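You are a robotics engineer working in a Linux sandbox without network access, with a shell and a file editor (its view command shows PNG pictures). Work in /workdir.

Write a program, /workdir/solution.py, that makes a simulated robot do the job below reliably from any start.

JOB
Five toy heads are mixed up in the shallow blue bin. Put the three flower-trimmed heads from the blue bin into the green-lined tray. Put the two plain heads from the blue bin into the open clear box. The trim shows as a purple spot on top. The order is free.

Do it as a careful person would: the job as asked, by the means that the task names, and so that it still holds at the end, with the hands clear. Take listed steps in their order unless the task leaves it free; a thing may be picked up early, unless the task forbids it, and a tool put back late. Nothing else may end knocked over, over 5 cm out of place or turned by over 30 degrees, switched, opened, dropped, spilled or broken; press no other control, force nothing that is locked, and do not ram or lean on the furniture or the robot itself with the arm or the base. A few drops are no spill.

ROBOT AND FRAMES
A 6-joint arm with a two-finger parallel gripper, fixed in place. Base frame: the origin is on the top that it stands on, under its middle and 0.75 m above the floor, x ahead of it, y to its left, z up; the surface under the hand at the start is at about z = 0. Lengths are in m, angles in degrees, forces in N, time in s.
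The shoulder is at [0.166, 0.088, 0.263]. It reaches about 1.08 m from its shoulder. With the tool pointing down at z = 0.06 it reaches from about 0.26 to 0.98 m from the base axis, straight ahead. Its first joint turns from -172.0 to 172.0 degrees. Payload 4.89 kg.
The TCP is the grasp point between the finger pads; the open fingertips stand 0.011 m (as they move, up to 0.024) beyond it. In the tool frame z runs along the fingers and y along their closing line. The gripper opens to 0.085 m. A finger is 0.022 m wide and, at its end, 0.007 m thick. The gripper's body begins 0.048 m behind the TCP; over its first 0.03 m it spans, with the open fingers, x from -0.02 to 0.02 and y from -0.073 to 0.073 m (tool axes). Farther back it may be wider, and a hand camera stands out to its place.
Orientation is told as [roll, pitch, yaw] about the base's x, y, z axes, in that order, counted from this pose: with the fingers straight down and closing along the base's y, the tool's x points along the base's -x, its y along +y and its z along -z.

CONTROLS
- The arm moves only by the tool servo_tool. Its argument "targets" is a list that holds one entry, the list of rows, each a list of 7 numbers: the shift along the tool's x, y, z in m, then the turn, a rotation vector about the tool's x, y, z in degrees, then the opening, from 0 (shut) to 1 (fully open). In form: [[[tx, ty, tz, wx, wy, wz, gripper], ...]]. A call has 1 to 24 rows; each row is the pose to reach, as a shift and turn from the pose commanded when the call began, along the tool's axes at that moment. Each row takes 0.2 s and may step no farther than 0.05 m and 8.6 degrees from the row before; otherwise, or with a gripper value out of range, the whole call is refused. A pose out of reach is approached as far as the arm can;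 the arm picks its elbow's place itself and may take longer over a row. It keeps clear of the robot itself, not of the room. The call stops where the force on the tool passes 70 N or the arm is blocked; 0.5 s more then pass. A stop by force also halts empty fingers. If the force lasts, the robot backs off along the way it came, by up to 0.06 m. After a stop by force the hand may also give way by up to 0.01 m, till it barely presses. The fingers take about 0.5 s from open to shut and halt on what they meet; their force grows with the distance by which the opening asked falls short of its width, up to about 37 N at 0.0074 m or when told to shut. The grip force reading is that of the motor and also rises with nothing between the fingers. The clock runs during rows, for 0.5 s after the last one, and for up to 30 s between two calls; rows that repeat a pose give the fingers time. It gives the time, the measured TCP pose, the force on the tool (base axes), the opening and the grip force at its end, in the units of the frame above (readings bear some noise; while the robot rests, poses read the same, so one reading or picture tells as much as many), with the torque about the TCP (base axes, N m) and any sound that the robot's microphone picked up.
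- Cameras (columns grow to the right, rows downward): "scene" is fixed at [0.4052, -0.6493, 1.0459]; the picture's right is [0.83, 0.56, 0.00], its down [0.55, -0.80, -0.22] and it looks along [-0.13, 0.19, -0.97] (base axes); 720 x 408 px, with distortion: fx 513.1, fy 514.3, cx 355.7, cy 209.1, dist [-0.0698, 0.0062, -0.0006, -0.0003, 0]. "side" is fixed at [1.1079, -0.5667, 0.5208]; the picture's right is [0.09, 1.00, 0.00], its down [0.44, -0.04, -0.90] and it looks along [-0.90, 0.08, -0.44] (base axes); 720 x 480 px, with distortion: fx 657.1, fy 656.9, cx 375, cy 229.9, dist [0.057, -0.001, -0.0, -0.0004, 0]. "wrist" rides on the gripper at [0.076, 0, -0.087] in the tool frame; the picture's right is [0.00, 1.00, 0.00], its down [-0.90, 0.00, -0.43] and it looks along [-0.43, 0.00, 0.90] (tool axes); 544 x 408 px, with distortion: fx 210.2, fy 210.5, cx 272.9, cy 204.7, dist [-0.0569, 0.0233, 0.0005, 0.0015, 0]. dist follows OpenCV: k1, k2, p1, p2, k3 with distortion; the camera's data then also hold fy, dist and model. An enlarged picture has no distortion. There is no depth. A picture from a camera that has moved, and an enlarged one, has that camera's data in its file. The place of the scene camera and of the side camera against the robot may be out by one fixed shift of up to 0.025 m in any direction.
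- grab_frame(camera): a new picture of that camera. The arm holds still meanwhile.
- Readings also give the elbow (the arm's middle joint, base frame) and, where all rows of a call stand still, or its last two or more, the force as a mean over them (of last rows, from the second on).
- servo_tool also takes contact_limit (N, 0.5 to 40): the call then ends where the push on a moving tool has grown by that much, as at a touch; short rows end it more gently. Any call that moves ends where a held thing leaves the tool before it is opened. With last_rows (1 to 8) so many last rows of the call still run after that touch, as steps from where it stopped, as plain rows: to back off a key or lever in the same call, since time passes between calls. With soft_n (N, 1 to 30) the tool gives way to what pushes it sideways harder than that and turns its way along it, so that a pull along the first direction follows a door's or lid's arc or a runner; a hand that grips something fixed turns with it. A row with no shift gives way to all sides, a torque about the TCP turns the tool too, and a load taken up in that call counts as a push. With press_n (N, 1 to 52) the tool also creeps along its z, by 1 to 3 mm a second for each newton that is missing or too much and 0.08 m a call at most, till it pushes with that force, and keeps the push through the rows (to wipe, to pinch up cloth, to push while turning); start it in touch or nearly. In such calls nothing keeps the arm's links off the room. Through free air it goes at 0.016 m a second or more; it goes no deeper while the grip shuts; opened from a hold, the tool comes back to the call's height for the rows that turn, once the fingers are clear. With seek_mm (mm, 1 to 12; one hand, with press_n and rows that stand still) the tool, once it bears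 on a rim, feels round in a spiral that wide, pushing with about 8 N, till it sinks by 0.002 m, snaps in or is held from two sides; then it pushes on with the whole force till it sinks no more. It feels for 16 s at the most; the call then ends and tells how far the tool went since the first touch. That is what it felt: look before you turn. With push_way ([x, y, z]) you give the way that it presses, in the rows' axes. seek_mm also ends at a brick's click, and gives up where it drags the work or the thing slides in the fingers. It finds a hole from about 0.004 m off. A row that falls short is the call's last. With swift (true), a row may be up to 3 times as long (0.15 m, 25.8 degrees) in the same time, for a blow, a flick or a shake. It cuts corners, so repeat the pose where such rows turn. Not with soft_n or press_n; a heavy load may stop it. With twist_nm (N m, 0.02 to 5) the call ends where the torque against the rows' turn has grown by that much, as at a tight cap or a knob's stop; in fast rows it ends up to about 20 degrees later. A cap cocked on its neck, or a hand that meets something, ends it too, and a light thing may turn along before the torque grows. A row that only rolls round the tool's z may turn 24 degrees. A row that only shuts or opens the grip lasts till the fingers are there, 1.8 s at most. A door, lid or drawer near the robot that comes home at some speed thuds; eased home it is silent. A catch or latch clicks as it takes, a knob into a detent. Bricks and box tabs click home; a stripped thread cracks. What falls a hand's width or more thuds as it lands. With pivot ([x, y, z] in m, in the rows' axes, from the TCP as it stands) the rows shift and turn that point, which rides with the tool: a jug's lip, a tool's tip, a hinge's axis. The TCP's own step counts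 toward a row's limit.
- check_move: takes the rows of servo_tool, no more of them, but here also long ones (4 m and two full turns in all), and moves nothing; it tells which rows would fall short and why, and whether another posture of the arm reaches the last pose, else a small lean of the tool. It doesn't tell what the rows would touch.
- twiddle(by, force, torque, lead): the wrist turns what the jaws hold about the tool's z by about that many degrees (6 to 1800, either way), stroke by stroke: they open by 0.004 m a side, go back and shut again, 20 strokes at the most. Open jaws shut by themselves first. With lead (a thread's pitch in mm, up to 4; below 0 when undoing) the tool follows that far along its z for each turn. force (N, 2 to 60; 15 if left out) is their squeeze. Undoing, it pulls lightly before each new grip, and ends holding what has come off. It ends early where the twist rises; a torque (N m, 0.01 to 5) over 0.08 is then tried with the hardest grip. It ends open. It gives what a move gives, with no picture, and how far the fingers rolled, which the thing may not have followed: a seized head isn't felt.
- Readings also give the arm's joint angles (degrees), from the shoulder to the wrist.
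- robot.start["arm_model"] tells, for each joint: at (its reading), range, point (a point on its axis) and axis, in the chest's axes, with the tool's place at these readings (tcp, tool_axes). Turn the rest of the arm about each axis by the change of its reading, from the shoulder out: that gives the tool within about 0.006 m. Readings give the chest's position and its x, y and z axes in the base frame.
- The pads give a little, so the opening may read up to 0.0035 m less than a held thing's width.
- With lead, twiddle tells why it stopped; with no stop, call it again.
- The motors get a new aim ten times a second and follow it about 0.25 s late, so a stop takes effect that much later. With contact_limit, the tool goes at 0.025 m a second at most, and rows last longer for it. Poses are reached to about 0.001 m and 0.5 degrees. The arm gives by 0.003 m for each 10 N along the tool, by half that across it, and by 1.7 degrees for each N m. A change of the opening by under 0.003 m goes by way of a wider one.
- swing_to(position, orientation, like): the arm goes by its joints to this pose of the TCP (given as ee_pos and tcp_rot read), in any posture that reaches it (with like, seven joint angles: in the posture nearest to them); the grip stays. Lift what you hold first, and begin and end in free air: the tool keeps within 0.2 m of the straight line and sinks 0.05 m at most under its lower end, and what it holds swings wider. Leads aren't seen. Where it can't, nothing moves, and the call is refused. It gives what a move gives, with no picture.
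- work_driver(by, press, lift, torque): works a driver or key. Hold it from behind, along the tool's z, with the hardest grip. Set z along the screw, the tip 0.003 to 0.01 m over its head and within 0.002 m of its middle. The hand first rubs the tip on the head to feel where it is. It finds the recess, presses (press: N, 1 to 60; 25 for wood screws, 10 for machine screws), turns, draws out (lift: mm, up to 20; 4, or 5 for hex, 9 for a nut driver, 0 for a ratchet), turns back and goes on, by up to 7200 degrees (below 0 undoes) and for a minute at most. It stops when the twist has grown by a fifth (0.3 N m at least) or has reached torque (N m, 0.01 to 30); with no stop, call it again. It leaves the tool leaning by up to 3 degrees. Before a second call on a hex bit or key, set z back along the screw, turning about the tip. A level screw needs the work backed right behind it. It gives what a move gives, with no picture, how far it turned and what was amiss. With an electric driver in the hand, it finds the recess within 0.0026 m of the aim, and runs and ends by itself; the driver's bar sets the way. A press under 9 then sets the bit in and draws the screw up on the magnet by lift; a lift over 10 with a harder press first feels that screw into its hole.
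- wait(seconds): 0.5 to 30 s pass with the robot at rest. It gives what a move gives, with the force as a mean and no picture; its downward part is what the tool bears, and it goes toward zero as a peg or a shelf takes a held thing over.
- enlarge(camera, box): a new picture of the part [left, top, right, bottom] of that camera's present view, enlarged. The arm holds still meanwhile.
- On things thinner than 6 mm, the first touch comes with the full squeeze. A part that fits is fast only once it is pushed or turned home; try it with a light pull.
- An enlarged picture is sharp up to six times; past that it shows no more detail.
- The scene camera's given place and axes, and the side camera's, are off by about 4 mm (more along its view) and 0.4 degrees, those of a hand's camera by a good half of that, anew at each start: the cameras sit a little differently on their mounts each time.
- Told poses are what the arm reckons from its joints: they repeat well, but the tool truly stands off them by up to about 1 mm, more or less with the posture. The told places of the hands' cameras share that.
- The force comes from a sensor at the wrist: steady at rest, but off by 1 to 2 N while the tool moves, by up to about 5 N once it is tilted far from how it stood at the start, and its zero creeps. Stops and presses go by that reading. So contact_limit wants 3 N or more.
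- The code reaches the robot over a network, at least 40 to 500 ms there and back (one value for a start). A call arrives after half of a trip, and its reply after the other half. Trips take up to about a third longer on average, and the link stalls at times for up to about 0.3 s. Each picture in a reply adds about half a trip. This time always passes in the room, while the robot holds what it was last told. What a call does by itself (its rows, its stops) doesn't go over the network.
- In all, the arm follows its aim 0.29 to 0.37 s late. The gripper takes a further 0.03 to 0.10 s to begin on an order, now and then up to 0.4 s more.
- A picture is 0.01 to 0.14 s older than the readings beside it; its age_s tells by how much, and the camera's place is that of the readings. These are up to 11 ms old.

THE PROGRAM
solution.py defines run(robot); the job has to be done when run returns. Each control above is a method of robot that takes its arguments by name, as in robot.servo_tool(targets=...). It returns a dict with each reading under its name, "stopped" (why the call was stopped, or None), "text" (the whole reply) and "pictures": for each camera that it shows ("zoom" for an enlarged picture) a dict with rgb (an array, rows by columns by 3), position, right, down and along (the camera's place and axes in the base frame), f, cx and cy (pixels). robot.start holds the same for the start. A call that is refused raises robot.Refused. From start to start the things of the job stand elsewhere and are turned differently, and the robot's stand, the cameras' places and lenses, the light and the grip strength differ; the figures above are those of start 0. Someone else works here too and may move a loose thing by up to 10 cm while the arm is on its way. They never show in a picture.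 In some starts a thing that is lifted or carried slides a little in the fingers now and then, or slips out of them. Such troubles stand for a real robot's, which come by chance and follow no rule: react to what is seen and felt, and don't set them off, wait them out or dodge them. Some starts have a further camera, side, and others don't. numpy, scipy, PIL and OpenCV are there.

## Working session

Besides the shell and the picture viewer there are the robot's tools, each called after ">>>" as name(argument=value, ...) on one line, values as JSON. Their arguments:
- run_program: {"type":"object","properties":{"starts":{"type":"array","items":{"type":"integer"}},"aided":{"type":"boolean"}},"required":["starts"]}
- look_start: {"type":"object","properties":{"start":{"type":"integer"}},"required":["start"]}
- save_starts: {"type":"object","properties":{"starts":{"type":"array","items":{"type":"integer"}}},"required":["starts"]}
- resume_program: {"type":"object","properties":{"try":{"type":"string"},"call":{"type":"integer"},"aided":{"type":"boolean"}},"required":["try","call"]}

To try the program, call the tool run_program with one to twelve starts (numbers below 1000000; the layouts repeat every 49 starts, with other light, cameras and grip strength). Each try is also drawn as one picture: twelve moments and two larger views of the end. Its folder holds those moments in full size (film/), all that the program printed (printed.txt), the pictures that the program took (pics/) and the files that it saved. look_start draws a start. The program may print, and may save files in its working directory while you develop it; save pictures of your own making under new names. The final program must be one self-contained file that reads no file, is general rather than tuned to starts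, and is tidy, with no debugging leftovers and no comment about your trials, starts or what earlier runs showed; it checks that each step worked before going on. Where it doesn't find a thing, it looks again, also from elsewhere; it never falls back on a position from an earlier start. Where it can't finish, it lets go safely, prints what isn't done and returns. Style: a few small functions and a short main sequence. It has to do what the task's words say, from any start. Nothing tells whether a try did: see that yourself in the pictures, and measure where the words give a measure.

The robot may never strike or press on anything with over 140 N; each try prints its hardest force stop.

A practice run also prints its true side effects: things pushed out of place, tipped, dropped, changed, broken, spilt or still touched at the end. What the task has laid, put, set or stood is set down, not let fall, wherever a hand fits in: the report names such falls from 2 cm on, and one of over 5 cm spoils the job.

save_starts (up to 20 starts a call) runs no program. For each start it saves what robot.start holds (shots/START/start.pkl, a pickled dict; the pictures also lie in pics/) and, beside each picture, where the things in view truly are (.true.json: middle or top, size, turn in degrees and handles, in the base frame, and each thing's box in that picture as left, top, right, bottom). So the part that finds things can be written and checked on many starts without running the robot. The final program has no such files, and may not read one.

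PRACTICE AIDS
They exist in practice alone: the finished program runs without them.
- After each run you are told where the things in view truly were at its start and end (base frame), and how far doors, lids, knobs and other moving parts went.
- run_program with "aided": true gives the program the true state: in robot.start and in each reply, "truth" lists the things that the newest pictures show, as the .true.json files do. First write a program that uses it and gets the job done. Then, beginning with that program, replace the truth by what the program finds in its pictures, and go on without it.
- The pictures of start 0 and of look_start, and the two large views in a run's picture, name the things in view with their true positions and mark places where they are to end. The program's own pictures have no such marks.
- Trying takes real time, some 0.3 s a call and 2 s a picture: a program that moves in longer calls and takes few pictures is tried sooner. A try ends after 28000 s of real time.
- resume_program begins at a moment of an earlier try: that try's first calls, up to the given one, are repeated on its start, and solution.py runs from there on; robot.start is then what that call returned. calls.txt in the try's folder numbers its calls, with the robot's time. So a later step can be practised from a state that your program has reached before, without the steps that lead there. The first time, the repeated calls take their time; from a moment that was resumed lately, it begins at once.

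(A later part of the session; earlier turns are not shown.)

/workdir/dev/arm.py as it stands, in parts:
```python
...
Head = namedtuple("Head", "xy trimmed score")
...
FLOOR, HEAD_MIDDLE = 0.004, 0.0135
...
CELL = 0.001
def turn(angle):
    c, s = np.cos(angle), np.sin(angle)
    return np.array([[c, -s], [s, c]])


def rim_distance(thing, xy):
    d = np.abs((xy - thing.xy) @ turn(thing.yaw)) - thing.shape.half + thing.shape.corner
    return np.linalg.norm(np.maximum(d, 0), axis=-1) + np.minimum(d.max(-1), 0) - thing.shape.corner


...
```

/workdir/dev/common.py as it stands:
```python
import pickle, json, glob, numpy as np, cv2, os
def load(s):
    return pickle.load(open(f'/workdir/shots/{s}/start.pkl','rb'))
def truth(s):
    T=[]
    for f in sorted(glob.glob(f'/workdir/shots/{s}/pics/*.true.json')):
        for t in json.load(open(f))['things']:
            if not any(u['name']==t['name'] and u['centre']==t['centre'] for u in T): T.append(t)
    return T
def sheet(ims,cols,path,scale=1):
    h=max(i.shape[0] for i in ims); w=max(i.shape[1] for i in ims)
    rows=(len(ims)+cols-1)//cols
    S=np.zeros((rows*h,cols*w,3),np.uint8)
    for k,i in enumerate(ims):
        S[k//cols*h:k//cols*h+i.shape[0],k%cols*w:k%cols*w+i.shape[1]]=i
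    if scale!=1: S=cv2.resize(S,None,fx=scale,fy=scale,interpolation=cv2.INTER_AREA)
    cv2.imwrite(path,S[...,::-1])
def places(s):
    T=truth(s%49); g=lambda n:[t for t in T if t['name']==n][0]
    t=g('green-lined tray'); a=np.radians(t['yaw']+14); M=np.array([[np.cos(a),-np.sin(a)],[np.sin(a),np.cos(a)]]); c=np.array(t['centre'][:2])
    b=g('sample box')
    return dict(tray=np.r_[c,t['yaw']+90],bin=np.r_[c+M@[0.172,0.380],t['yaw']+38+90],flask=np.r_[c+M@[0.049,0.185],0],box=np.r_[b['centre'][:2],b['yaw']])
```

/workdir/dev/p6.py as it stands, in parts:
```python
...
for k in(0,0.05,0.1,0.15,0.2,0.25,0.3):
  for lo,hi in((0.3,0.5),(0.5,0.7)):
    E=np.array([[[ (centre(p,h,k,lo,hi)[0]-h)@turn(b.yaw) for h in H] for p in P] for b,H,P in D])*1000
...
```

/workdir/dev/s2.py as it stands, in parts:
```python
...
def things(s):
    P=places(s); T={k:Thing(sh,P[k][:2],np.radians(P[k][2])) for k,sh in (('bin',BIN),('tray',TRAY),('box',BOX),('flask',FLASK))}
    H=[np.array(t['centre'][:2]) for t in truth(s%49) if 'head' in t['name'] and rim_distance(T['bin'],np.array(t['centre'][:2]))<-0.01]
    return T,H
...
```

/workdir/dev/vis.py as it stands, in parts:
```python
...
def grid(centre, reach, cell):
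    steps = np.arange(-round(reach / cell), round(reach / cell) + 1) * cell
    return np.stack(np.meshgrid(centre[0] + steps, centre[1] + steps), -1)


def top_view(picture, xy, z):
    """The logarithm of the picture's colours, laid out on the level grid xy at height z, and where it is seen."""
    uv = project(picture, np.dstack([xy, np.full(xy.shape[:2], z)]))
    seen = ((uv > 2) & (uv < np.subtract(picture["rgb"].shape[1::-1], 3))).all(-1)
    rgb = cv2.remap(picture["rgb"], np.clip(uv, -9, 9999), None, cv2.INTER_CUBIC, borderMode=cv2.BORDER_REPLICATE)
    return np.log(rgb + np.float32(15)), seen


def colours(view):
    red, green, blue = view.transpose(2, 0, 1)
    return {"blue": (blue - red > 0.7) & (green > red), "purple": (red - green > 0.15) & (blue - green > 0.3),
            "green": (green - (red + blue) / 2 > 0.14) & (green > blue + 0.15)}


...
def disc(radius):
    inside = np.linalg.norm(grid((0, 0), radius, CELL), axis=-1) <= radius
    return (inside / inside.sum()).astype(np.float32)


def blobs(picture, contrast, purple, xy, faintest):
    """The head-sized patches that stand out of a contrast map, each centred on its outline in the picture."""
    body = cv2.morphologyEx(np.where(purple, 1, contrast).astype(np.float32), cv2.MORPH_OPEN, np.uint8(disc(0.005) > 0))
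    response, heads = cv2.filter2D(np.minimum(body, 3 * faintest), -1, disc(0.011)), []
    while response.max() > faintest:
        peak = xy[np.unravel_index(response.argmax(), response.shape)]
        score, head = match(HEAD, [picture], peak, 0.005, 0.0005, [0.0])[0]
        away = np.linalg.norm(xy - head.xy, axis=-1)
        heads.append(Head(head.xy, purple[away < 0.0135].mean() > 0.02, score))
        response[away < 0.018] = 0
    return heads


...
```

```bash
cd /workdir/dev; sed -i 's/for k in(0,0.05.*/for k in(0.3,0.35,0.4,0.5):/; s/((0.3,0.5),(0.5,0.7))/((0.2,0.4),(0.3,0.5))/' p6.py; python p6.py; python - <<'E'
s=open('vis.py').read()
s=s[:s.index('def blobs(')]+'''def head_centre(view, xy, centre):
    """Centres a head on its warm tint, allowing for the way that shade makes things bluer."""
    purple = cv2.dilate(np.uint8(colours(view)["purple"]), np.ones((3, 3))) > 0
    warmth = cv2.GaussianBlur(view[..., 0] - view[..., 2] - 0.35 * view[..., 1], (0, 0), 0.6)
    for _ in range(4):
        away = np.linalg.norm(xy - centre, axis=-1)
        ground, body = np.median(warmth[(away > 0.015) & (away < 0.019)]), np.median(warmth[(away < 0.01) & ~purple])
        weight = np.where(purple, 1, np.clip(5 * (warmth - ground) / max(body - ground, 0.02) - 1.5, 1e-3, 1))
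        centre = np.average(xy[away < 0.0145], 0, weight[away < 0.0145])
    return centre, purple[away < 0.0135].mean() > 0.02


def blobs(contrast, purple, xy, faintest):
    """The places of the head-sized patches that stand out of a contrast map."""
    body = cv2.morphologyEx(np.where(purple, 1, contrast).astype(np.float32), cv2.MORPH_OPEN, np.uint8(disc(0.005) > 0))
    response, places = cv2.filter2D(np.minimum(body, 3 * faintest), -1, disc(0.011)), []
    while response.max() > faintest:
        places.append((xy[np.unravel_index(response.argmax(), response.shape)],response.max()))
        response[np.linalg.norm(xy - places[-1][0], axis=-1) < 0.019] = 0
    return places


def heads_in_bin(picture, bin_):
    xy = grid(bin_.xy, 0.18, CELL)
    view, seen = top_view(picture, xy, HEAD_MIDDLE)
    colour = colours(view)
    floor = seen & (rim_distance(bin_, xy) < -0.012) & ~colour["blue"]
    if not floor.any():
        return []
    warmth = cv2.GaussianBlur(view[..., 0] - view[..., 2], (0, 0), 0.8)
    warmth = np.clip(warmth - np.median(warmth[floor]), 0, 0.5) * floor
    liner = cv2.medianBlur(np.uint8(warmth * 500), 45) / 500
    purple = cv2.dilate(np.uint8(colour["purple"] & floor), np.ones((3, 3))) > 0
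    return [Head(*head_centre(view, xy, place), s) for place, s in blobs(np.maximum(warmth - liner, 0), purple, xy, 0.06)]
'''
open('vis.py','w').write(s)
E
cat arm.py vis.py > lib.py; python p4.py
```

```text
0.3 0.2 bias [ 0.9 -1. ] sd [1.4 1.1] max 4.0 L-R scatter 0.38 [ 0.7 -0.4  0.2 -1.3  1.7 -0.3  1.5 -1.   0.7 -1.7  0.8 -1.6]
0.3 0.3 bias [ 0.9 -1.1] sd [1.3 1.1] max 3.8 L-R scatter 0.4 [ 0.7 -0.4  0.2 -1.3  1.8 -0.3  1.5 -1.   0.7 -1.7  0.8 -1.9]
0.35 0.2 bias [ 0.8 -0.8] sd [1.4 1. ] max 3.8 L-R scatter 0.34 [ 0.6 -0.   0.1 -1.1  1.6 -0.   1.3 -0.7  0.5 -1.5  0.6 -1.2]
0.35 0.3 bias [ 0.8 -0.8] sd [1.3 1.1] max 3.5 L-R scatter 0.38 [ 0.6 -0.   0.1 -1.1  1.6 -0.   1.3 -0.8  0.5 -1.5  0.6 -1.5]
0.4 0.2 bias [ 0.6 -0.5] sd [1.3 0.9] max 3.6 L-R scatter 0.3 [ 0.4  0.3 -0.1 -0.8  1.4  0.3  1.1 -0.4  0.4 -1.3  0.5 -0.9]
0.4 0.3 bias [ 0.6 -0.5] sd [1.3 1. ] max 3.3 L-R scatter 0.37 [ 0.4  0.4 -0.1 -0.8  1.4  0.3  1.2 -0.5  0.3 -1.3  0.5 -1.1]
0.5 0.2 bias [ 0.4 -0.2] sd [1.2 0.7] max 3.3 L-R scatter 0.3 [ 0.3  0.5 -0.2 -0.4  1.2  0.5  0.9  0.   0.2 -0.9  0.3 -0.6]
0.5 0.3 bias [ 0.4 -0. ] sd [1.2 0.9] max 3.1 L-R scatter 0.33 [ 0.2  0.8 -0.3 -0.4  1.1  0.8  0.9  0.1  0.1 -0.9  0.2 -0.6]
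50
   binL 5 [0, 0, 1, 1, 1] 0.12 [ 2.9  2.2 -0.2 -0.5  0.2  1.2  1.4  2.6  1.4 -0. ]
   binR 5 [0, 0, 1, 1, 1] 0.11 [ 1.   1.  -1.3 -2.4 -2.3  0.1 -0.1  2.  -0.4 -1.1]
   survey 5 [0, 0, 1, 1, 1] 0.09 [-1.4  3.4 -3.5  0.8 -4.1  3.1 -0.1  3.5 -2.3  1.4]
   truth fit [-1.   1.2 -9.1] [-4.2  0.5  0.6] rms 0.7235470729269532
   self fit [-0.3  0.8  0.4] [-0.1 -0.3 -0.1] err [2.0, 2.6, 3.3]
   self fit [-0.2 -0.3 -4. ] [-3.8  0.5 -2.9] err [1.7, 1.9, 2.6]
53
   binL 5 [0, 0, 1, 1, 1] 0.14 [-1.6  0.3 -1.5 -1.6 -2.4 -1.7 -1.3  0.9 -1.4 -1.1]
   binR 5 [0, 0, 1, 1, 1] 0.12 [2.3 4.8 2.1 2.8 1.1 2.3 2.7 5.9 1.8 2.5]
   survey 5 [0, 0, 1, 1, 1] 0.12 [ 2.6  1.2  1.8 -0.   0.9 -0.3  2.4  1.3  2.8  0.2]
   truth fit [ 2.1 -2.5 -5.8] [-2.4 -4.6  2.5] rms 1.074468690374221
   self fit [-0.  -2.1 -0.7] [ 0.9 -0.2 -0.1] err [3.1, 3.8, 3.0]
   self fit [-0.1 -2.2 -3.4] [-0.7 -0.2  0.2] err [2.7, 3.4, 2.2]
57
   binL 5 [0, 1, 0, 1, 1] 0.14 [ 0.6  0.9  0.3 -1.4 -0.4 -1.   0.5  1.9  0.3 -0.9]
   binR 5 [0, 0, 1, 1, 1] 0.12 [ 2.2  1.9  0.9 -0.5  0.9  0.1  2.1  3.2  2.1  0.6]
   survey 5 [0, 0, 1, 1, 1] 0.12 [ 1.8  1.9  0.9 -0.1  0.2  0.1  1.   1.9  1.3  0. ]
   truth fit [ 2.2  1.3 -5.3] [ 0.4 -4.5  2.9] rms 0.8156142072203248
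   self fit [ 0.  -0.7 -0.2] [0.2 0.1 0.1] err [2.5, 2.6, 2.6]
   self fit [ 0.7 -1.1 -3.3] [-2.  -1.1  0.5] err [1.9, 2.1, 1.6]
61
   binL 5 [0, 0, 1, 1, 1] 0.12 [ 1.2  2.9 -0.7  1.7 -0.3  2.3  1.2  2.6  0.2  1.3]
   binR 5 [0, 0, 1, 1, 1] 0.11 [ 1.8  0.9 -0.   0.4  0.1  0.8  2.5  1.5  0.7  0. ]
   survey 5 [0, 0, 1, 1, 1] 0.09 [ 0.5  1.2 -1.2 -0.3 -1.6  1.1  1.9 -0.1 -0.8 -0.1]
   truth fit [ 0.5  1.3 -3.8] [-0.8 -1.4  4.4] rms 1.0344704024908695
   self fit [0.5 0.6 0.3] [0.1 0.  0. ] err [2.1, 2.2, 2.5]
   self fit [-0.6  0.3  0.5] [-0.   1.8  0.3] err [2.1, 2.3, 2.8]
73
   binL 5 [0, 1, 0, 1, 1] 0.14 [ 1.8  1.2  0.9 -2.5  0.2 -1.4  0.7  2.5  1.7 -1.6]
   binR 5 [0, 0, 1, 1, 1] 0.13 [ 2.3  4.5  1.  -0.3 -0.2  1.2  1.   6.   2.4  1.2]
   survey 5 [0, 0, 1, 1, 1] 0.12 [3.1 3.6 2.  0.5 0.9 1.  2.  4.3 2.4 0.9]
   truth fit [  2.1   1.2 -10.4] [-1.9 -6.1  3.4] rms 1.2022158525140123
   self fit [-0.8 -1.  -0.3] [ 0.1 -0.2 -0.1] err [3.9, 4.6, 4.2]
   self fit [-0.6 -1.4 -3.9] [-2.4 -0.3 -0.9] err [3.5, 4.2, 3.1]
94
   binL 5 [0, 0, 1, 1, 1] 0.12 [-0.1  0.5 -1.   0.1 -0.9 -0.6  1.   1.7 -0.9 -0.6]
   binR 5 [0, 0, 1, 1, 1] 0.11 [3.  2.1 2.9 3.1 2.1 1.2 4.5 4.1 2.3 1.5]
   survey 5 [0, 0, 1, 1, 1] 0.11 [ 4.1 -0.4  3.2 -0.3  2.3 -1.8  5.9  0.7  3.  -1.2]
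   truth fit [-0.2  3.2  2. ] [6.1 0.8 7.3] rms 1.2877851321574776
   self fit [1.4 0.  0.1] [0.5 0.7 0.3] err [2.7, 3.1, 4.3]
   self fit [-0.   0.4  1.5] [1.8 2.8 1.1] err [3.0, 3.2, 3.3]
```

```bash
cd /workdir/dev; sed -i 's/0.35 \* view\[..., 1\]/0.5 * view[..., 1]/; s/0.02) - 1.5, 1e-3/0.02) - 1, 1e-3/' vis.py; cat arm.py vis.py > lib.py; python p4.py | grep -B1 -A1 'truth fit' | grep -v survey | head -24; cat > p7.py <<'E'
import time,sys,pickle
from lib import *
from common import *
from s2 import things
ims=[]
for s in(50,57,61,53,73,94):
    L=pickle.load(open(f'/workdir/runs/009_start{s}/log.pkl','rb')); T,H=things(s); b=T['box']
    xy=grid((0,0),0.1,0.001)[40:-40]@turn(b.yaw).T+b.xy
    v,_=top_view([l[1] for l in L if l[0]=='box_end'][0],xy,HEAD_MIDDLE)
    u,_=top_view([l[1] for l in L if l[0]=='box'][0],xy,HEAD_MIDDLE)
    d=v-u; d-=np.median(d,(0,1))
    g=lambda a:np.dstack([a.clip(0,255)]*3)
    w=v[...,1]-v[...,2]
    ims.append(np.hstack([(np.exp(v)-15).clip(0,255),g(np.linalg.norm(d,axis=-1)*400),g((w-np.median(w))*1000+60),g((v[...,0]-v[...,1])*800+100)]).astype(np.uint8))
sheet(ims,1,'d.png',2)
E
python p7.py
```

```text
   truth fit [-0.8  0.5 -6.9] [-4.1  0.3 -0.6] rms 0.6989898048287235
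   self fit [-0.4  0.5  0.2] [-0.5 -0.5 -0.2] err [1.8, 1.9, 3.0]
--
   truth fit [ 1.  -3.6 -4. ] [-3.1 -3.3  2.9] rms 0.9137036283716911
   self fit [-0.3 -2.1 -0.7] [ 0.8 -0.1 -0. ] err [2.8, 3.4, 3.1]
--
   truth fit [ 1.1  0.5 -4.2] [-0.1 -2.9  3. ] rms 0.7394014095954641
   self fit [-0.1 -0.8 -0.2] [0.2 0.2 0.1] err [2.1, 2.2, 2.7]
--
   truth fit [ 0.8  0.1 -1.7] [-1.5 -1.6  3.2] rms 0.8922531364126612
   self fit [0.5 0.1 0.1] [-0.5 -0.  -0. ] err [1.8, 1.8, 2.5]
--
   truth fit [ 1.5  1.3 -8.9] [-1.3 -5.4  3.4] rms 0.9861153161001962
   self fit [-0.9 -0.8 -0.3] [ 0.1 -0.2 -0. ] err [3.8, 4.0, 4.1]
--
   truth fit [0.3 2.3 3.2] [5.4 0.4 6.8] rms 1.2636363511485083
   self fit [ 1.7 -0.3  0. ] [0.1 0.4 0.1] err [2.5, 3.1, 5.1]
```

View /workdir/dev/d.png

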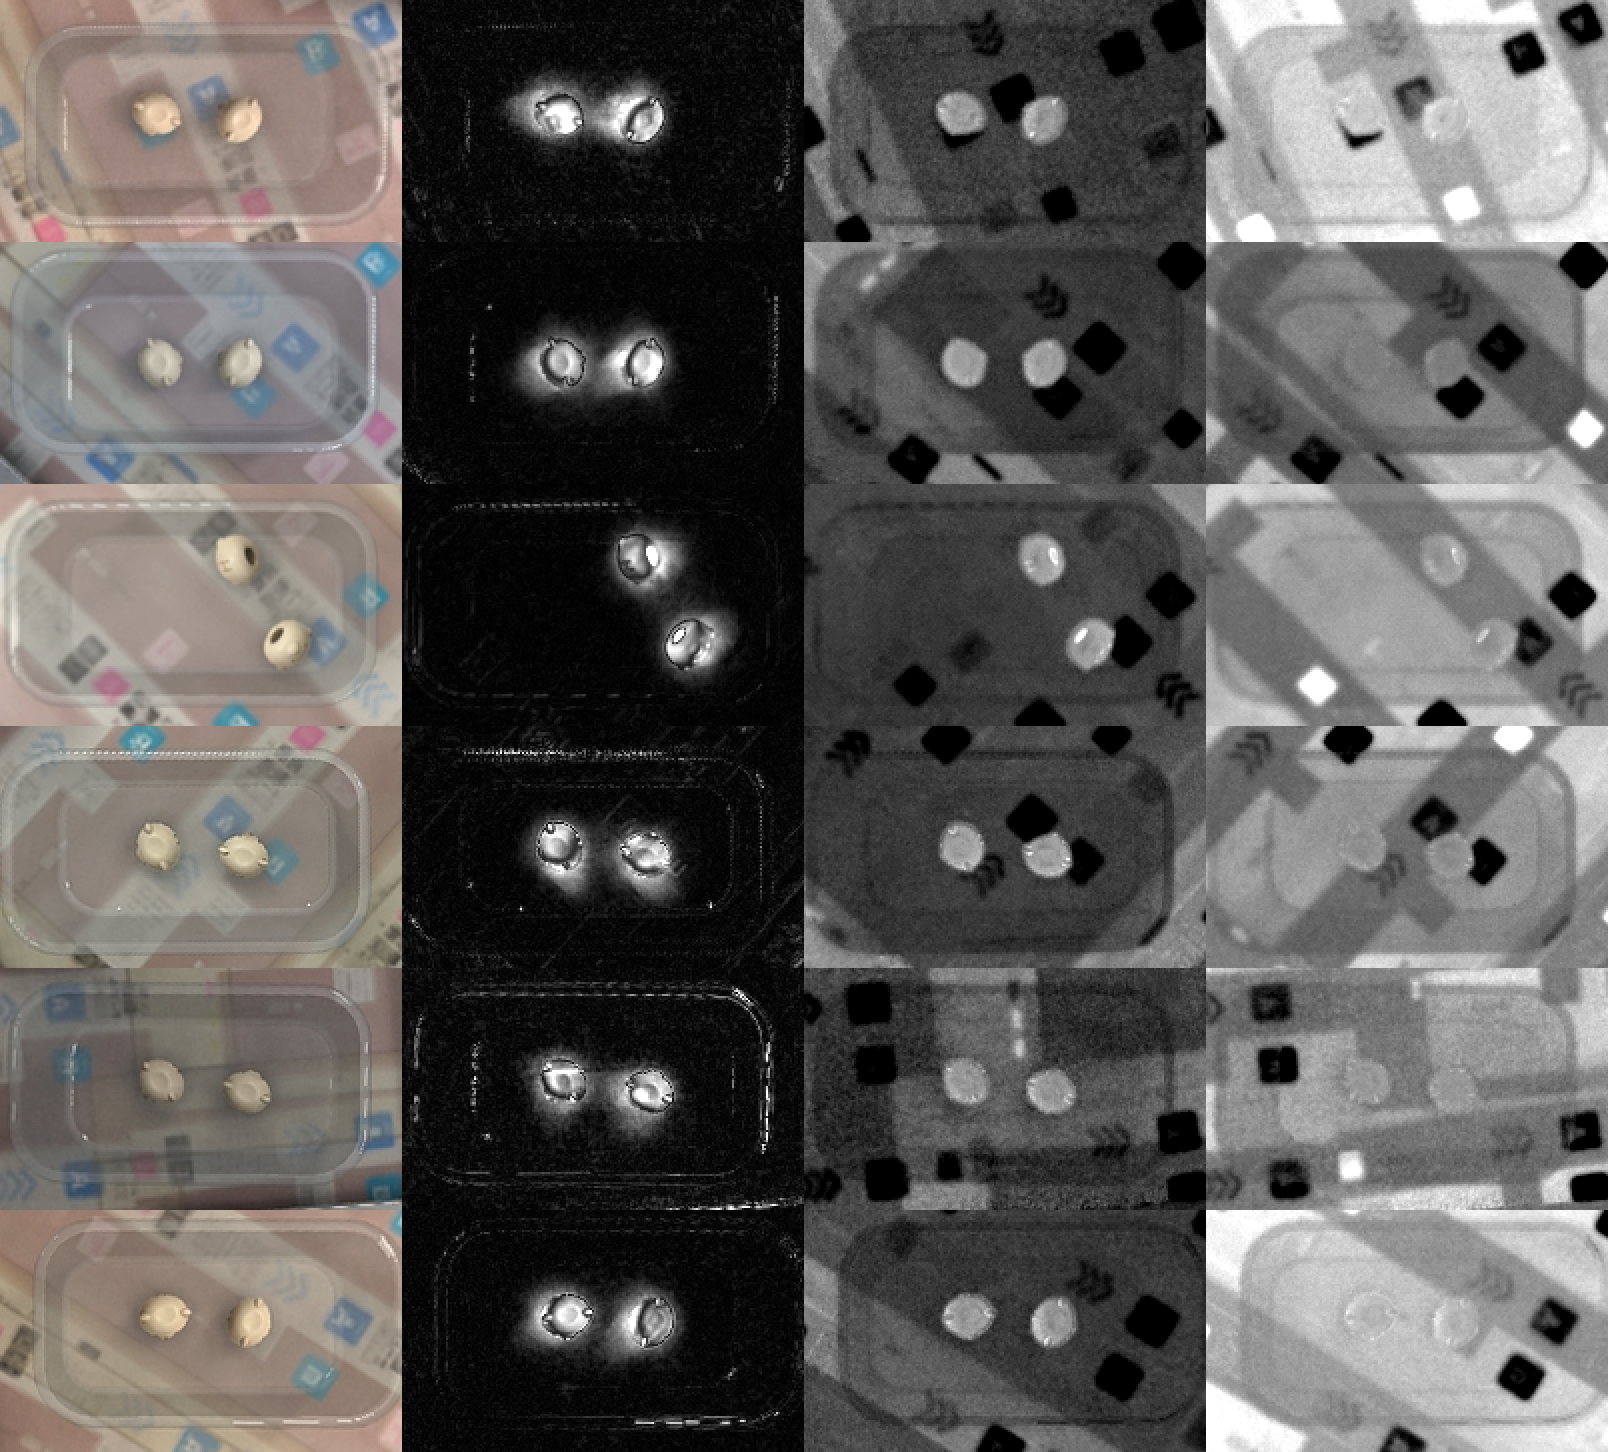

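```bash
cd /workdir/dev; ls; cat arm.py
```

```text
arm.py
base.py
common.py
d.png
e0.png
e2.png
fit.py
g.png
kin.py
lib.py
mot.py
o.png
ortho.py
ov.py
p1.py
p2.py
p3.py
p4.py
p5.py
p6.py
p7.py
per.py
s2.py
s3.py
s4.py
s5.py
scene0.png
scene12.png
scene24.png
scene36.png
side.png
study.py
t1.py
t2.py
t3.py
v1.py
v2.py
vis.py
wrist0.png
wrist12.png
wrist24.png
wrist36.png
x1.py
x2.py
x3.py
from collections import namedtuple

import cv2
import numpy as np
from scipy.spatial.transform import Rotation as Rot

Shape = namedtuple("Shape", "half corner top wall edges")
Thing = namedtuple("Thing", "shape xy yaw")
Head = namedtuple("Head", "xy trimmed score")

BIN = Shape((0.1525, 0.106), 0.018, 0.078, 0.018, (0.001, 0.0105))
TRAY = Shape((0.159, 0.119), 0.03, 0.026, 0.018, (0.0, 0.005))
BOX = Shape((0.081, 0.045), 0.027, 0.06, 0.009, (0.0005, 0.005))
FLASK = Shape((0.0275, 0.0275), 0.0275, 0.22, 1.0, (0.001, 0.003))
HEAD = Shape((0.012, 0.012), 0.012, 0.0135, 1.0, (0.0, 0.0005, 0.001, 0.0015))
MOUNT = Thing(Shape((0.155, 0.185), 0.0, 0.11, 1.0, ()), np.array([0.018, -0.06]), 0.0)
FLOOR, HEAD_MIDDLE = 0.004, 0.0135

DOWN = np.diag([-1.0, 1.0, -1.0])
SHOULDER = np.array([0.06, 0.0, 0.263])
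UPPER_ARM, FOREARM, OFFSET, WRIST, HAND = 0.425, 0.392, 0.134, 0.1, 0.242
STRETCH, ROLL_LIMIT = 0.8135, np.radians(168)
FULL_GAP, TIP = 0.085, 0.0235
SURVEY_HEIGHT, TRAVEL_HEIGHT, HOVER_HEIGHT = 0.42, 0.3, 0.13
VIEW = [116, 0, 428, 234]
CELL = 0.001


def turn(angle):
    c, s = np.cos(angle), np.sin(angle)
    return np.array([[c, -s], [s, c]])


def rim_distance(thing, xy):
    d = np.abs((xy - thing.xy) @ turn(thing.yaw)) - thing.shape.half + thing.shape.corner
    return np.linalg.norm(np.maximum(d, 0), axis=-1) + np.minimum(d.max(-1), 0) - thing.shape.corner


def distance(thing, points):
    side = rim_distance(thing, points[..., :2])
    up = points[..., 2] - thing.shape.top
    side = np.maximum(side, -side - thing.shape.wall * (0.6 - 0.4 * np.minimum(up, 0) / thing.shape.top))
    return np.hypot(np.maximum(side, 0), np.maximum(up, 0)) + np.minimum(np.maximum(side, up), 0)


def posture(p, R):
    x, y, z = (p - HAND * R[..., 2] - SHOULDER).T
    ahead = np.sqrt(np.maximum(x * x + y * y - OFFSET ** 2, 1e-6))
    swing = np.arctan2(y, x) - np.arctan2(OFFSET, ahead)
    hand = Rot.from_rotvec(np.multiply.outer(-swing, [0, 0, 1])) * Rot.from_matrix(R @ DOWN)
    pitch, side, roll = hand.as_euler("YXZ").T
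    return np.stack([swing, ahead - WRIST * np.cos(pitch), z + WRIST * np.sin(pitch), pitch, side, roll], -1)


def links(q):
    swing, reach, height, pitch = q[:, :4].T
    arm = Rot.from_rotvec(np.outer(swing, [0, 0, 1]))
    span = np.hypot(reach, height)
    rise = np.arctan2(height, reach) + np.arccos(
        np.clip((UPPER_ARM ** 2 + span ** 2 - FOREARM ** 2) / (2 * UPPER_ARM * span), -1, 1))
    side = np.full(len(q), OFFSET)
    joints = [(UPPER_ARM * np.cos(rise), 0 * side, UPPER_ARM * np.sin(rise)), (reach, 0 * side, height),
              (reach, side, height), (reach + WRIST * np.cos(pitch), side, height - WRIST * np.sin(pitch))]
    joints = [SHOULDER + arm.apply(np.stack(j, -1)) for j in joints]
    R = (arm * Rot.from_euler("YXZ", q[:, 3:])).as_matrix() @ DOWN
    return joints, joints[-1] + HAND * R[..., 2], R


def hand_spheres(gap):
    finger = [(0.007, 0.004, 0.019, 0.004), (0.005, 0.007, 0.003, 0.007), (0.008, 0.016, -0.022, 0.013),
              (0.008, 0.024, -0.045, 0.013), (0.008, 0.04, -0.07, 0.014)]
    spheres = [(a * x, b * (gap / 2 + y), z, r) for x, y, z, r in finger for a in (-1, 1) for b in (-1, 1)]
    spheres += [(0, 0, -0.075, 0.03), (0.08, 0, -0.097, 0.023), (-0.035, 0, -0.097, 0.026)]
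    return np.array(spheres + [(0, 0, z, 0.041) for z in np.arange(-0.11, -0.28, -0.025)])


def clearance(q, gap, things):
    (elbow, wrist, knee, centre), p, R = links(q)
    hand = hand_spheres(gap)
    centres, radii = [p[:, None] + hand[:, :3] @ R.transpose(0, 2, 1)], [hand[:, 3]]
    for a, b, start, end, count, radius in ((elbow, wrist, 0.0, 1.04, 14, 0.064), (wrist, knee, 0.3, 1.0, 4, 0.043),
                                            (knee, centre, -0.37, 1.0, 6, 0.046)):
        centres.append(a[:, None] + np.linspace(start, end, count)[:, None] * (b - a)[:, None])
        radii.append(np.full(count, radius))
    centres, radii = np.concatenate(centres, 1), np.concatenate(radii)
    return np.min([(distance(thing, centres) - radii).min(1) for thing in things], 0)


def reachable(q):
    return (np.hypot(q[..., 1], q[..., 2]) < STRETCH) & (np.abs(q[..., 5]) < ROLL_LIMIT)


def lifted(q, height):
    """The same postures with the TCP at least this high, drawn in as far as the arm's length needs."""
    q = np.array(q, ndmin=2)
    q[:, 2] += np.maximum(height - links(q)[1][:, 2], 0)
    q[:, 1] = np.minimum(q[:, 1], np.sqrt(STRETCH ** 2 - q[:, 2] ** 2))
    return q


def attitudes(yaws, leans, sides=(0,)):
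    angles = np.stack(np.meshgrid(yaws, np.radians(leans), np.radians(sides)), -1).reshape(-1, 3)
    return Rot.from_euler("ZYX", angles).as_matrix() @ DOWN


def lean_of(R):
    return np.arccos(np.clip(-R[..., 2, 2], -1, 1))


def pinch_points(R):
    """Where, in the tool frame, a head lying on a floor sits between the pads when the tips just miss that floor."""
    across = -0.009 * R[:, 2, 0]
    dip = (0.011 - np.abs(across)) * np.abs(R[:, 2, 0]) + 0.018 * np.abs(R[:, 2, 1])
    overlap = (HEAD_MIDDLE - FLOOR - 0.0015 - dip) / -R[:, 2, 2]
    return np.stack([across, 0 * across, TIP - overlap], -1)


def best_posture(p, R, gap, things, cost=0.0):
    q = posture(p, R)
    fits = np.flatnonzero(reachable(q))
    if not len(fits):
        return None, -1.0
    q, cost = q[fits], (cost + 6 * lean_of(R) + 5 * np.abs(R[:, 2, 1]))[fits]
    hover = lifted(q, HOVER_HEIGHT)
    path = [*np.linspace(q, hover, 4), *np.linspace(hover, lifted(q, TRAVEL_HEIGHT), 3)[1:]]
    room = np.min([clearance(step, gap, things) for step in path], 0)
    best = np.argmin(cost + (np.maximum(0.013 - room, 0) / 0.004) ** 2)
    return q[best], room[best]


def view_posture(xy, height, roll=0.0):
    bearing = np.arctan2(*(xy - SHOULDER[:2])[::-1])
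    leans = np.radians(np.arange(0, 61, 3))
    R = Rot.from_euler("ZYZ", [(bearing, -lean, roll) for lean in leans]).as_matrix() @ DOWN
    sight, eye = R @ [-0.1, 0, 1], R @ [0.076, 0, -0.087]
    q = posture(np.r_[xy, 0] - eye + sight * ((height + eye[:, 2]) / sight[:, 2])[:, None], R)
    return lifted(q[np.argmax(np.hypot(q[:, 1], q[:, 2]) < STRETCH - 0.005)], height)[0]
```

```bash
cd /workdir/dev; cat mot.py; echo ------; cat vis.py; echo ------; cat x3.py
```

```text
class Arm:
    def __init__(self, robot):
        self.robot, self.state, self.gap = robot, robot.start, FULL_GAP

    def pose(self):
        R = Rot.from_euler("xyz", self.state["tcp_rot"], degrees=True).as_matrix() @ DOWN
        return np.array(self.state["ee_pos"]), R

    def send(self, p, R, **options):
        p0, R0 = self.pose()
        turns = Rot.from_matrix(R0.T @ R).as_rotvec(degrees=True)
        rows = np.c_[(p - p0) @ R0, turns, np.full(len(p), self.gap / FULL_GAP)]
        self.state = self.robot.servo_tool(targets=[rows.tolist()], **options)
        return not self.state["stopped"]

    def move(self, goal, step=0.04, **options):
        start = posture(*self.pose())
        _, p, R = links(np.linspace(start, goal, 21))
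        turns = Rot.from_matrix(R[:-1].transpose(0, 2, 1) @ R[1:]).magnitude()
        rows = 30 * max(np.linalg.norm(np.diff(p, axis=0), axis=1).max() / step, np.degrees(turns.max()) / 7.5)
        if rows > 23:
            return self.move((start + goal) / 2, step, **options) and self.move(goal, step, **options)
        t = np.linspace(0, 1, int(rows) + 3)[1:, None]
        return self.send(*links(start + (goal - start) * t * t * (3 - 2 * t))[1:], **options)

    def grip(self, gap):
        self.gap = gap
        self.state = self.robot.servo_tool(targets=[[[0.0] * 6 + [gap / FULL_GAP]]])
        return self.state["finger_gap"]

    def posture(self):
        return posture(*self.pose())

    def rise(self, height=TRAVEL_HEIGHT):
        for level in (HOVER_HEIGHT, height):
            if self.pose()[0][2] < level - 0.01:
                self.move(lifted(self.posture(), level)[0])

    def look(self, xy, height=TRAVEL_HEIGHT, roll=0.0):
        self.rise(height)
        self.move(view_posture(xy, height, roll))
        self.reply = self.robot.enlarge(camera="wrist", box=VIEW)
        return self.reply["pictures"]["zoom"]
------


def project(picture, points):
    d = points - picture["position"]
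    depth = np.maximum(d @ picture["along"], 1e-3)
    x, y = d @ picture["right"] / depth, d @ picture["down"] / depth
    k1, k2 = (picture.get("dist") or (0, 0))[:2]
    r = np.minimum(x * x + y * y, 3)
    scale = picture["f"] * (1 + r * (k1 + r * k2))
    return np.stack([picture["cx"] + scale * x, picture["cy"] + scale * y], -1).astype(np.float32)


def grid(centre, reach, cell):
    steps = np.arange(-round(reach / cell), round(reach / cell) + 1) * cell
    return np.stack(np.meshgrid(centre[0] + steps, centre[1] + steps), -1)


def top_view(picture, xy, z):
    """The logarithm of the picture's colours, laid out on the level grid xy at height z, and where it is seen."""
    uv = project(picture, np.dstack([xy, np.full(xy.shape[:2], z)]))
    seen = ((uv > 2) & (uv < np.subtract(picture["rgb"].shape[1::-1], 3))).all(-1)
    rgb = cv2.remap(picture["rgb"], np.clip(uv, -9, 9999), None, cv2.INTER_CUBIC, borderMode=cv2.BORDER_REPLICATE)
    return np.log(rgb + np.float32(15)), seen


def colours(view):
    red, green, blue = view.transpose(2, 0, 1)
    return {"blue": (blue - red > 0.7) & (green > red), "purple": (red - green > 0.15) & (blue - green > 0.3),
            "green": (green - (red + blue) / 2 > 0.14) & (green > blue + 0.15)}


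def edge_field(pictures, xy, z):
    """Edge directions as doubled-angle vectors. Only edges that truly lie at height z agree between pictures."""
    total, count = np.zeros(xy.shape, np.float32), np.zeros(xy.shape[:2], np.float32)
    for picture in pictures:
        view, seen = top_view(picture, xy, z)
        gy, gx = np.gradient(cv2.GaussianBlur(view, (0, 0), 0.7), axis=(0, 1))
        weight = seen / ((gx * gx + gy * gy).sum(-1) + 4e-4)
        total += np.dstack([(gx * gx - gy * gy).sum(-1) * weight, (2 * gx * gy).sum(-1) * weight])
        count += seen
    return total / np.maximum(count, min(len(pictures), 2))[..., None]


def outline_kernel(shape, yaw, cell):
    xy, thing = grid((0, 0), np.hypot(*shape.half) + 0.002, cell), Thing(shape, 0, yaw)
    depth = -rim_distance(thing, xy)
    weight = sum(np.maximum(1 - np.abs(depth - inset) / cell, 0) for inset in shape.edges)
    normal = 2 * np.arctan2(*np.gradient(depth))
    return (np.dstack([np.cos(normal), np.sin(normal)]) * weight[..., None] / weight.sum()).astype(np.float32)


def match(shape, pictures, centre, reach, cell, yaws, count=1):
    """The best fits of the shape's rim within reach of centre, as (score, thing)."""
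    kernels = [outline_kernel(shape, yaw, cell) for yaw in yaws]
    margin = len(kernels[0]) // 2
    xy = grid(centre, reach + margin * cell, cell)
    field, xy = edge_field(pictures, xy, shape.top), xy[margin:-margin, margin:-margin]
    scores = np.array([cv2.matchTemplate(field, kernel, cv2.TM_CCORR) for kernel in kernels])
    best, found = scores.max(0), []
    for _ in range(count):
        i, j = np.unravel_index(best.argmax(), best.shape)
        found.append((best[i, j], Thing(shape, xy[i, j], yaws[scores[:, i, j].argmax()])))
        best[np.linalg.norm(xy - xy[i, j], axis=-1) < 0.05] = -1
    return found


def disc(radius):
    inside = np.linalg.norm(grid((0, 0), radius, CELL), axis=-1) <= radius
    return (inside / inside.sum()).astype(np.float32)


def head_centre(view, xy, centre):
    """Centres a head on its warm tint, allowing for the way that shade makes things bluer."""
    purple = cv2.dilate(np.uint8(colours(view)["purple"]), np.ones((3, 3))) > 0
    warmth = cv2.GaussianBlur(view[..., 0] - view[..., 2] - 0.5 * view[..., 1], (0, 0), 0.6)
    for _ in range(4):
        away = np.linalg.norm(xy - centre, axis=-1)
        ground, body = np.median(warmth[(away > 0.015) & (away < 0.019)]), np.median(warmth[(away < 0.01) & ~purple])
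        weight = np.where(purple, 1, np.clip(5 * (warmth - ground) / max(body - ground, 0.02) - 1, 1e-3, 1))
        centre = np.average(xy[away < 0.0145], 0, weight[away < 0.0145])
    return centre, purple[away < 0.0135].mean() > 0.02


def blobs(contrast, purple, xy, faintest):
    """The places of the head-sized patches that stand out of a contrast map."""
    body = cv2.morphologyEx(np.where(purple, 1, contrast).astype(np.float32), cv2.MORPH_OPEN, np.uint8(disc(0.005) > 0))
    response, places = cv2.filter2D(np.minimum(body, 3 * faintest), -1, disc(0.011)), []
    while response.max() > faintest:
        places.append((xy[np.unravel_index(response.argmax(), response.shape)],response.max()))
        response[np.linalg.norm(xy - places[-1][0], axis=-1) < 0.019] = 0
    return places


def heads_in_bin(picture, bin_):
    xy = grid(bin_.xy, 0.18, CELL)
    view, seen = top_view(picture, xy, HEAD_MIDDLE)
    colour = colours(view)
    floor = seen & (rim_distance(bin_, xy) < -0.012) & ~colour["blue"]
    if not floor.any():
        return []
    warmth = cv2.GaussianBlur(view[..., 0] - view[..., 2], (0, 0), 0.8)
    warmth = np.clip(warmth - np.median(warmth[floor]), 0, 0.5) * floor
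    liner = cv2.medianBlur(np.uint8(warmth * 500), 45) / 500
    purple = cv2.dilate(np.uint8(colour["purple"] & floor), np.ones((3, 3))) > 0
    return [Head(*head_centre(view, xy, place), s) for place, s in blobs(np.maximum(warmth - liner, 0), purple, xy, 0.06)]
------


def survey_points(centre, reach):
    points = []
    for k, radius in enumerate(np.arange(0.33, 1.0, 0.2)):
        bearings = np.arange(-2.0, 2.0, 0.24 / radius)[::1 if k % 2 else -1]
        points += [SHOULDER[:2] + turn(bearing) @ [radius, 0] for bearing in bearings]
    return [xy for xy in points if np.linalg.norm(xy - centre) < reach]


def run(robot):
    import pickle
    a = Arm(robot); K = {}; log = []
    def note(T):
        for t in T:
            if t['name'] in ('green-lined tray', 'sample box', 'shallow bin', 'vacuum flask'):
                if t['name'] in K and np.linalg.norm(np.subtract(K[t['name']]['centre'], t['centre'])) > 0.004: print('MOVED', t['name'], K[t['name']]['centre'], t['centre'], a.state['time_s'])
                K[t['name']] = t
    def look(tag, *x, **k):
        pic = a.look(*x, **k); note(a.reply['truth']); log.append((tag, pic, a.reply['truth'])); return a.reply['truth']
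    def show(tag, q):
        s = a.state; e = (a.pose()[0] - links(q[None])[1][0]) * 1000
        if np.abs(e).max() > 1.6 or s['stopped'] or np.abs(s['contact_force']).max() > 2.5: print('  ', tag, e.round(1), s['contact_force'], s['finger_gap'], (s['stopped'] or '')[:60], s['time_s'])
    note(robot.start['truth'])
    t = K['green-lined tray']; M = turn(np.radians(t['yaw'] + 14)); c = np.array(t['centre'][:2])
    b = Thing(BIN, c + M @ [0.172, 0.380], np.radians(t['yaw'] + 128)); flask = Thing(FLASK, c + M @ [0.049, 0.185], 0)
    def thing(shape, name, extra): return Thing(shape, np.array(K[name]['centre'][:2]), np.radians(K[name]['yaw'] + extra))
    for xy in survey_points(b.xy, 0.47): look('survey', xy, SURVEY_HEIGHT)
    look('binL', b.xy, roll=-1.7); look('binR', b.xy, roll=np.pi - 1.7)
    n = turn(b.yaw) @ [0, 1]
    def shift(d):
        R = attitudes([b.yaw, b.yaw + np.pi], [0]); p = np.tile(np.r_[b.xy + n * 0.1, 0.08], (2, 1))
        q, room = best_posture(p, R, 0.04, [flask]); a.rise(); a.move(lifted(q, TRAVEL_HEIGHT)[0]); a.grip(0.04); a.move(lifted(q, HOVER_HEIGHT)[0]); a.move(q, contact_limit=5); a.grip(0.008)
        p, R = a.pose(); a.move(posture(p + np.r_[n * d, 0], R), contact_limit=15); a.grip(0.04); a.rise()
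        return b._replace(xy=b.xy + n * d)
    far = np.linalg.norm(b.xy) > 0.9
    if far: b = shift(0.043)
    spots = [[-0.11, -0.085], [-0.05, -0.087], [-0.11, 0.085]]; bspots = [[-0.02, 0], [0.02, 0]]
    for attempt in range(8):
        Z = look('bin', b.xy)
        H = [(np.array(t['centre'][:2]), t['name']) for t in Z if 'head' in t['name'] and rim_distance(b, np.array(t['centre'][:2])) < -0.01]
        if not H: break
        h, name = H.pop(0)
        R = attitudes(np.radians(np.arange(0, 360, 8)), np.arange(-39, 40, 3), (-5, 0, 5)); p = np.r_[h, HEAD_MIDDLE] - np.einsum('nij,nj->ni', R, pinch_points(R))
        q, room = best_posture(p, R, 0.038, [flask, b] + [Thing(HEAD, g, 0) for g, _ in H], 0.5 * np.abs(R[:, :2, 1] @ n))
        held = pinch_points(links(q[None])[2])[0]; R0 = links(q[None])[2][0]
        a.gap = 0.038; a.move(lifted(q, TRAVEL_HEIGHT)[0]); a.move(lifted(q, HOVER_HEIGHT)[0]); a.move(lifted(q, 0.06)[0]); a.move(q, contact_limit=5); show('down', q)
        g = a.grip(0); show('shut', q); a.rise()
        print(name[:5], h, 'room %.3f lean %.0f gap %.4f %.4f' % (room, np.degrees(lean_of(R0)), g, a.state['finger_gap']), a.state['stopped'] or '')
        if a.state['finger_gap'] < 0.01: a.grip(0.038); continue
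        args = (TRAY, 'green-lined tray', 90) if 'flower' in name else (BOX, 'sample box', 0)
        look('tray' if 'flower' in name else 'box', thing(*args).xy); dest = thing(*args)
        if a.state['finger_gap'] < 0.01: print('LOST', a.state['text'][:300]); a.grip(0.038); continue
        S = spots if 'flower' in name else bspots; spot = dest.xy + turn(dest.yaw) @ S[-1]
        R = attitudes([dest.yaw + np.pi / 2, dest.yaw - np.pi / 2], np.arange(-12, 13, 4)); p = np.r_[spot, HEAD_MIDDLE] - R @ held
        q, room = best_posture(p, R, 0.03, [flask, dest, MOUNT])
        a.move(lifted(q, TRAVEL_HEIGHT)[0]); a.move(lifted(q, HOVER_HEIGHT)[0])
        r = robot.enlarge(camera='wrist', box=VIEW); note(r['truth']); log.append(('hover', r['pictures']['zoom'], r['truth']))
        if a.state['finger_gap'] < 0.01: print('LOST2', a.state['text'][:300]); a.grip(0.038); continue
        S.pop()
        a.move(lifted(q, 0.09)[0]); a.move(q, contact_limit=4)
        if dest.shape is BOX: show('set room %.3f' % room, q)
        a.grip(0.03); a.rise()
    look('tray_end', thing(TRAY, 'green-lined tray', 90).xy); look('box_end', thing(BOX, 'sample box', 0).xy)
    if far: b = shift(-0.043)
    pickle.dump(log, open('log.pkl', 'wb'))
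```

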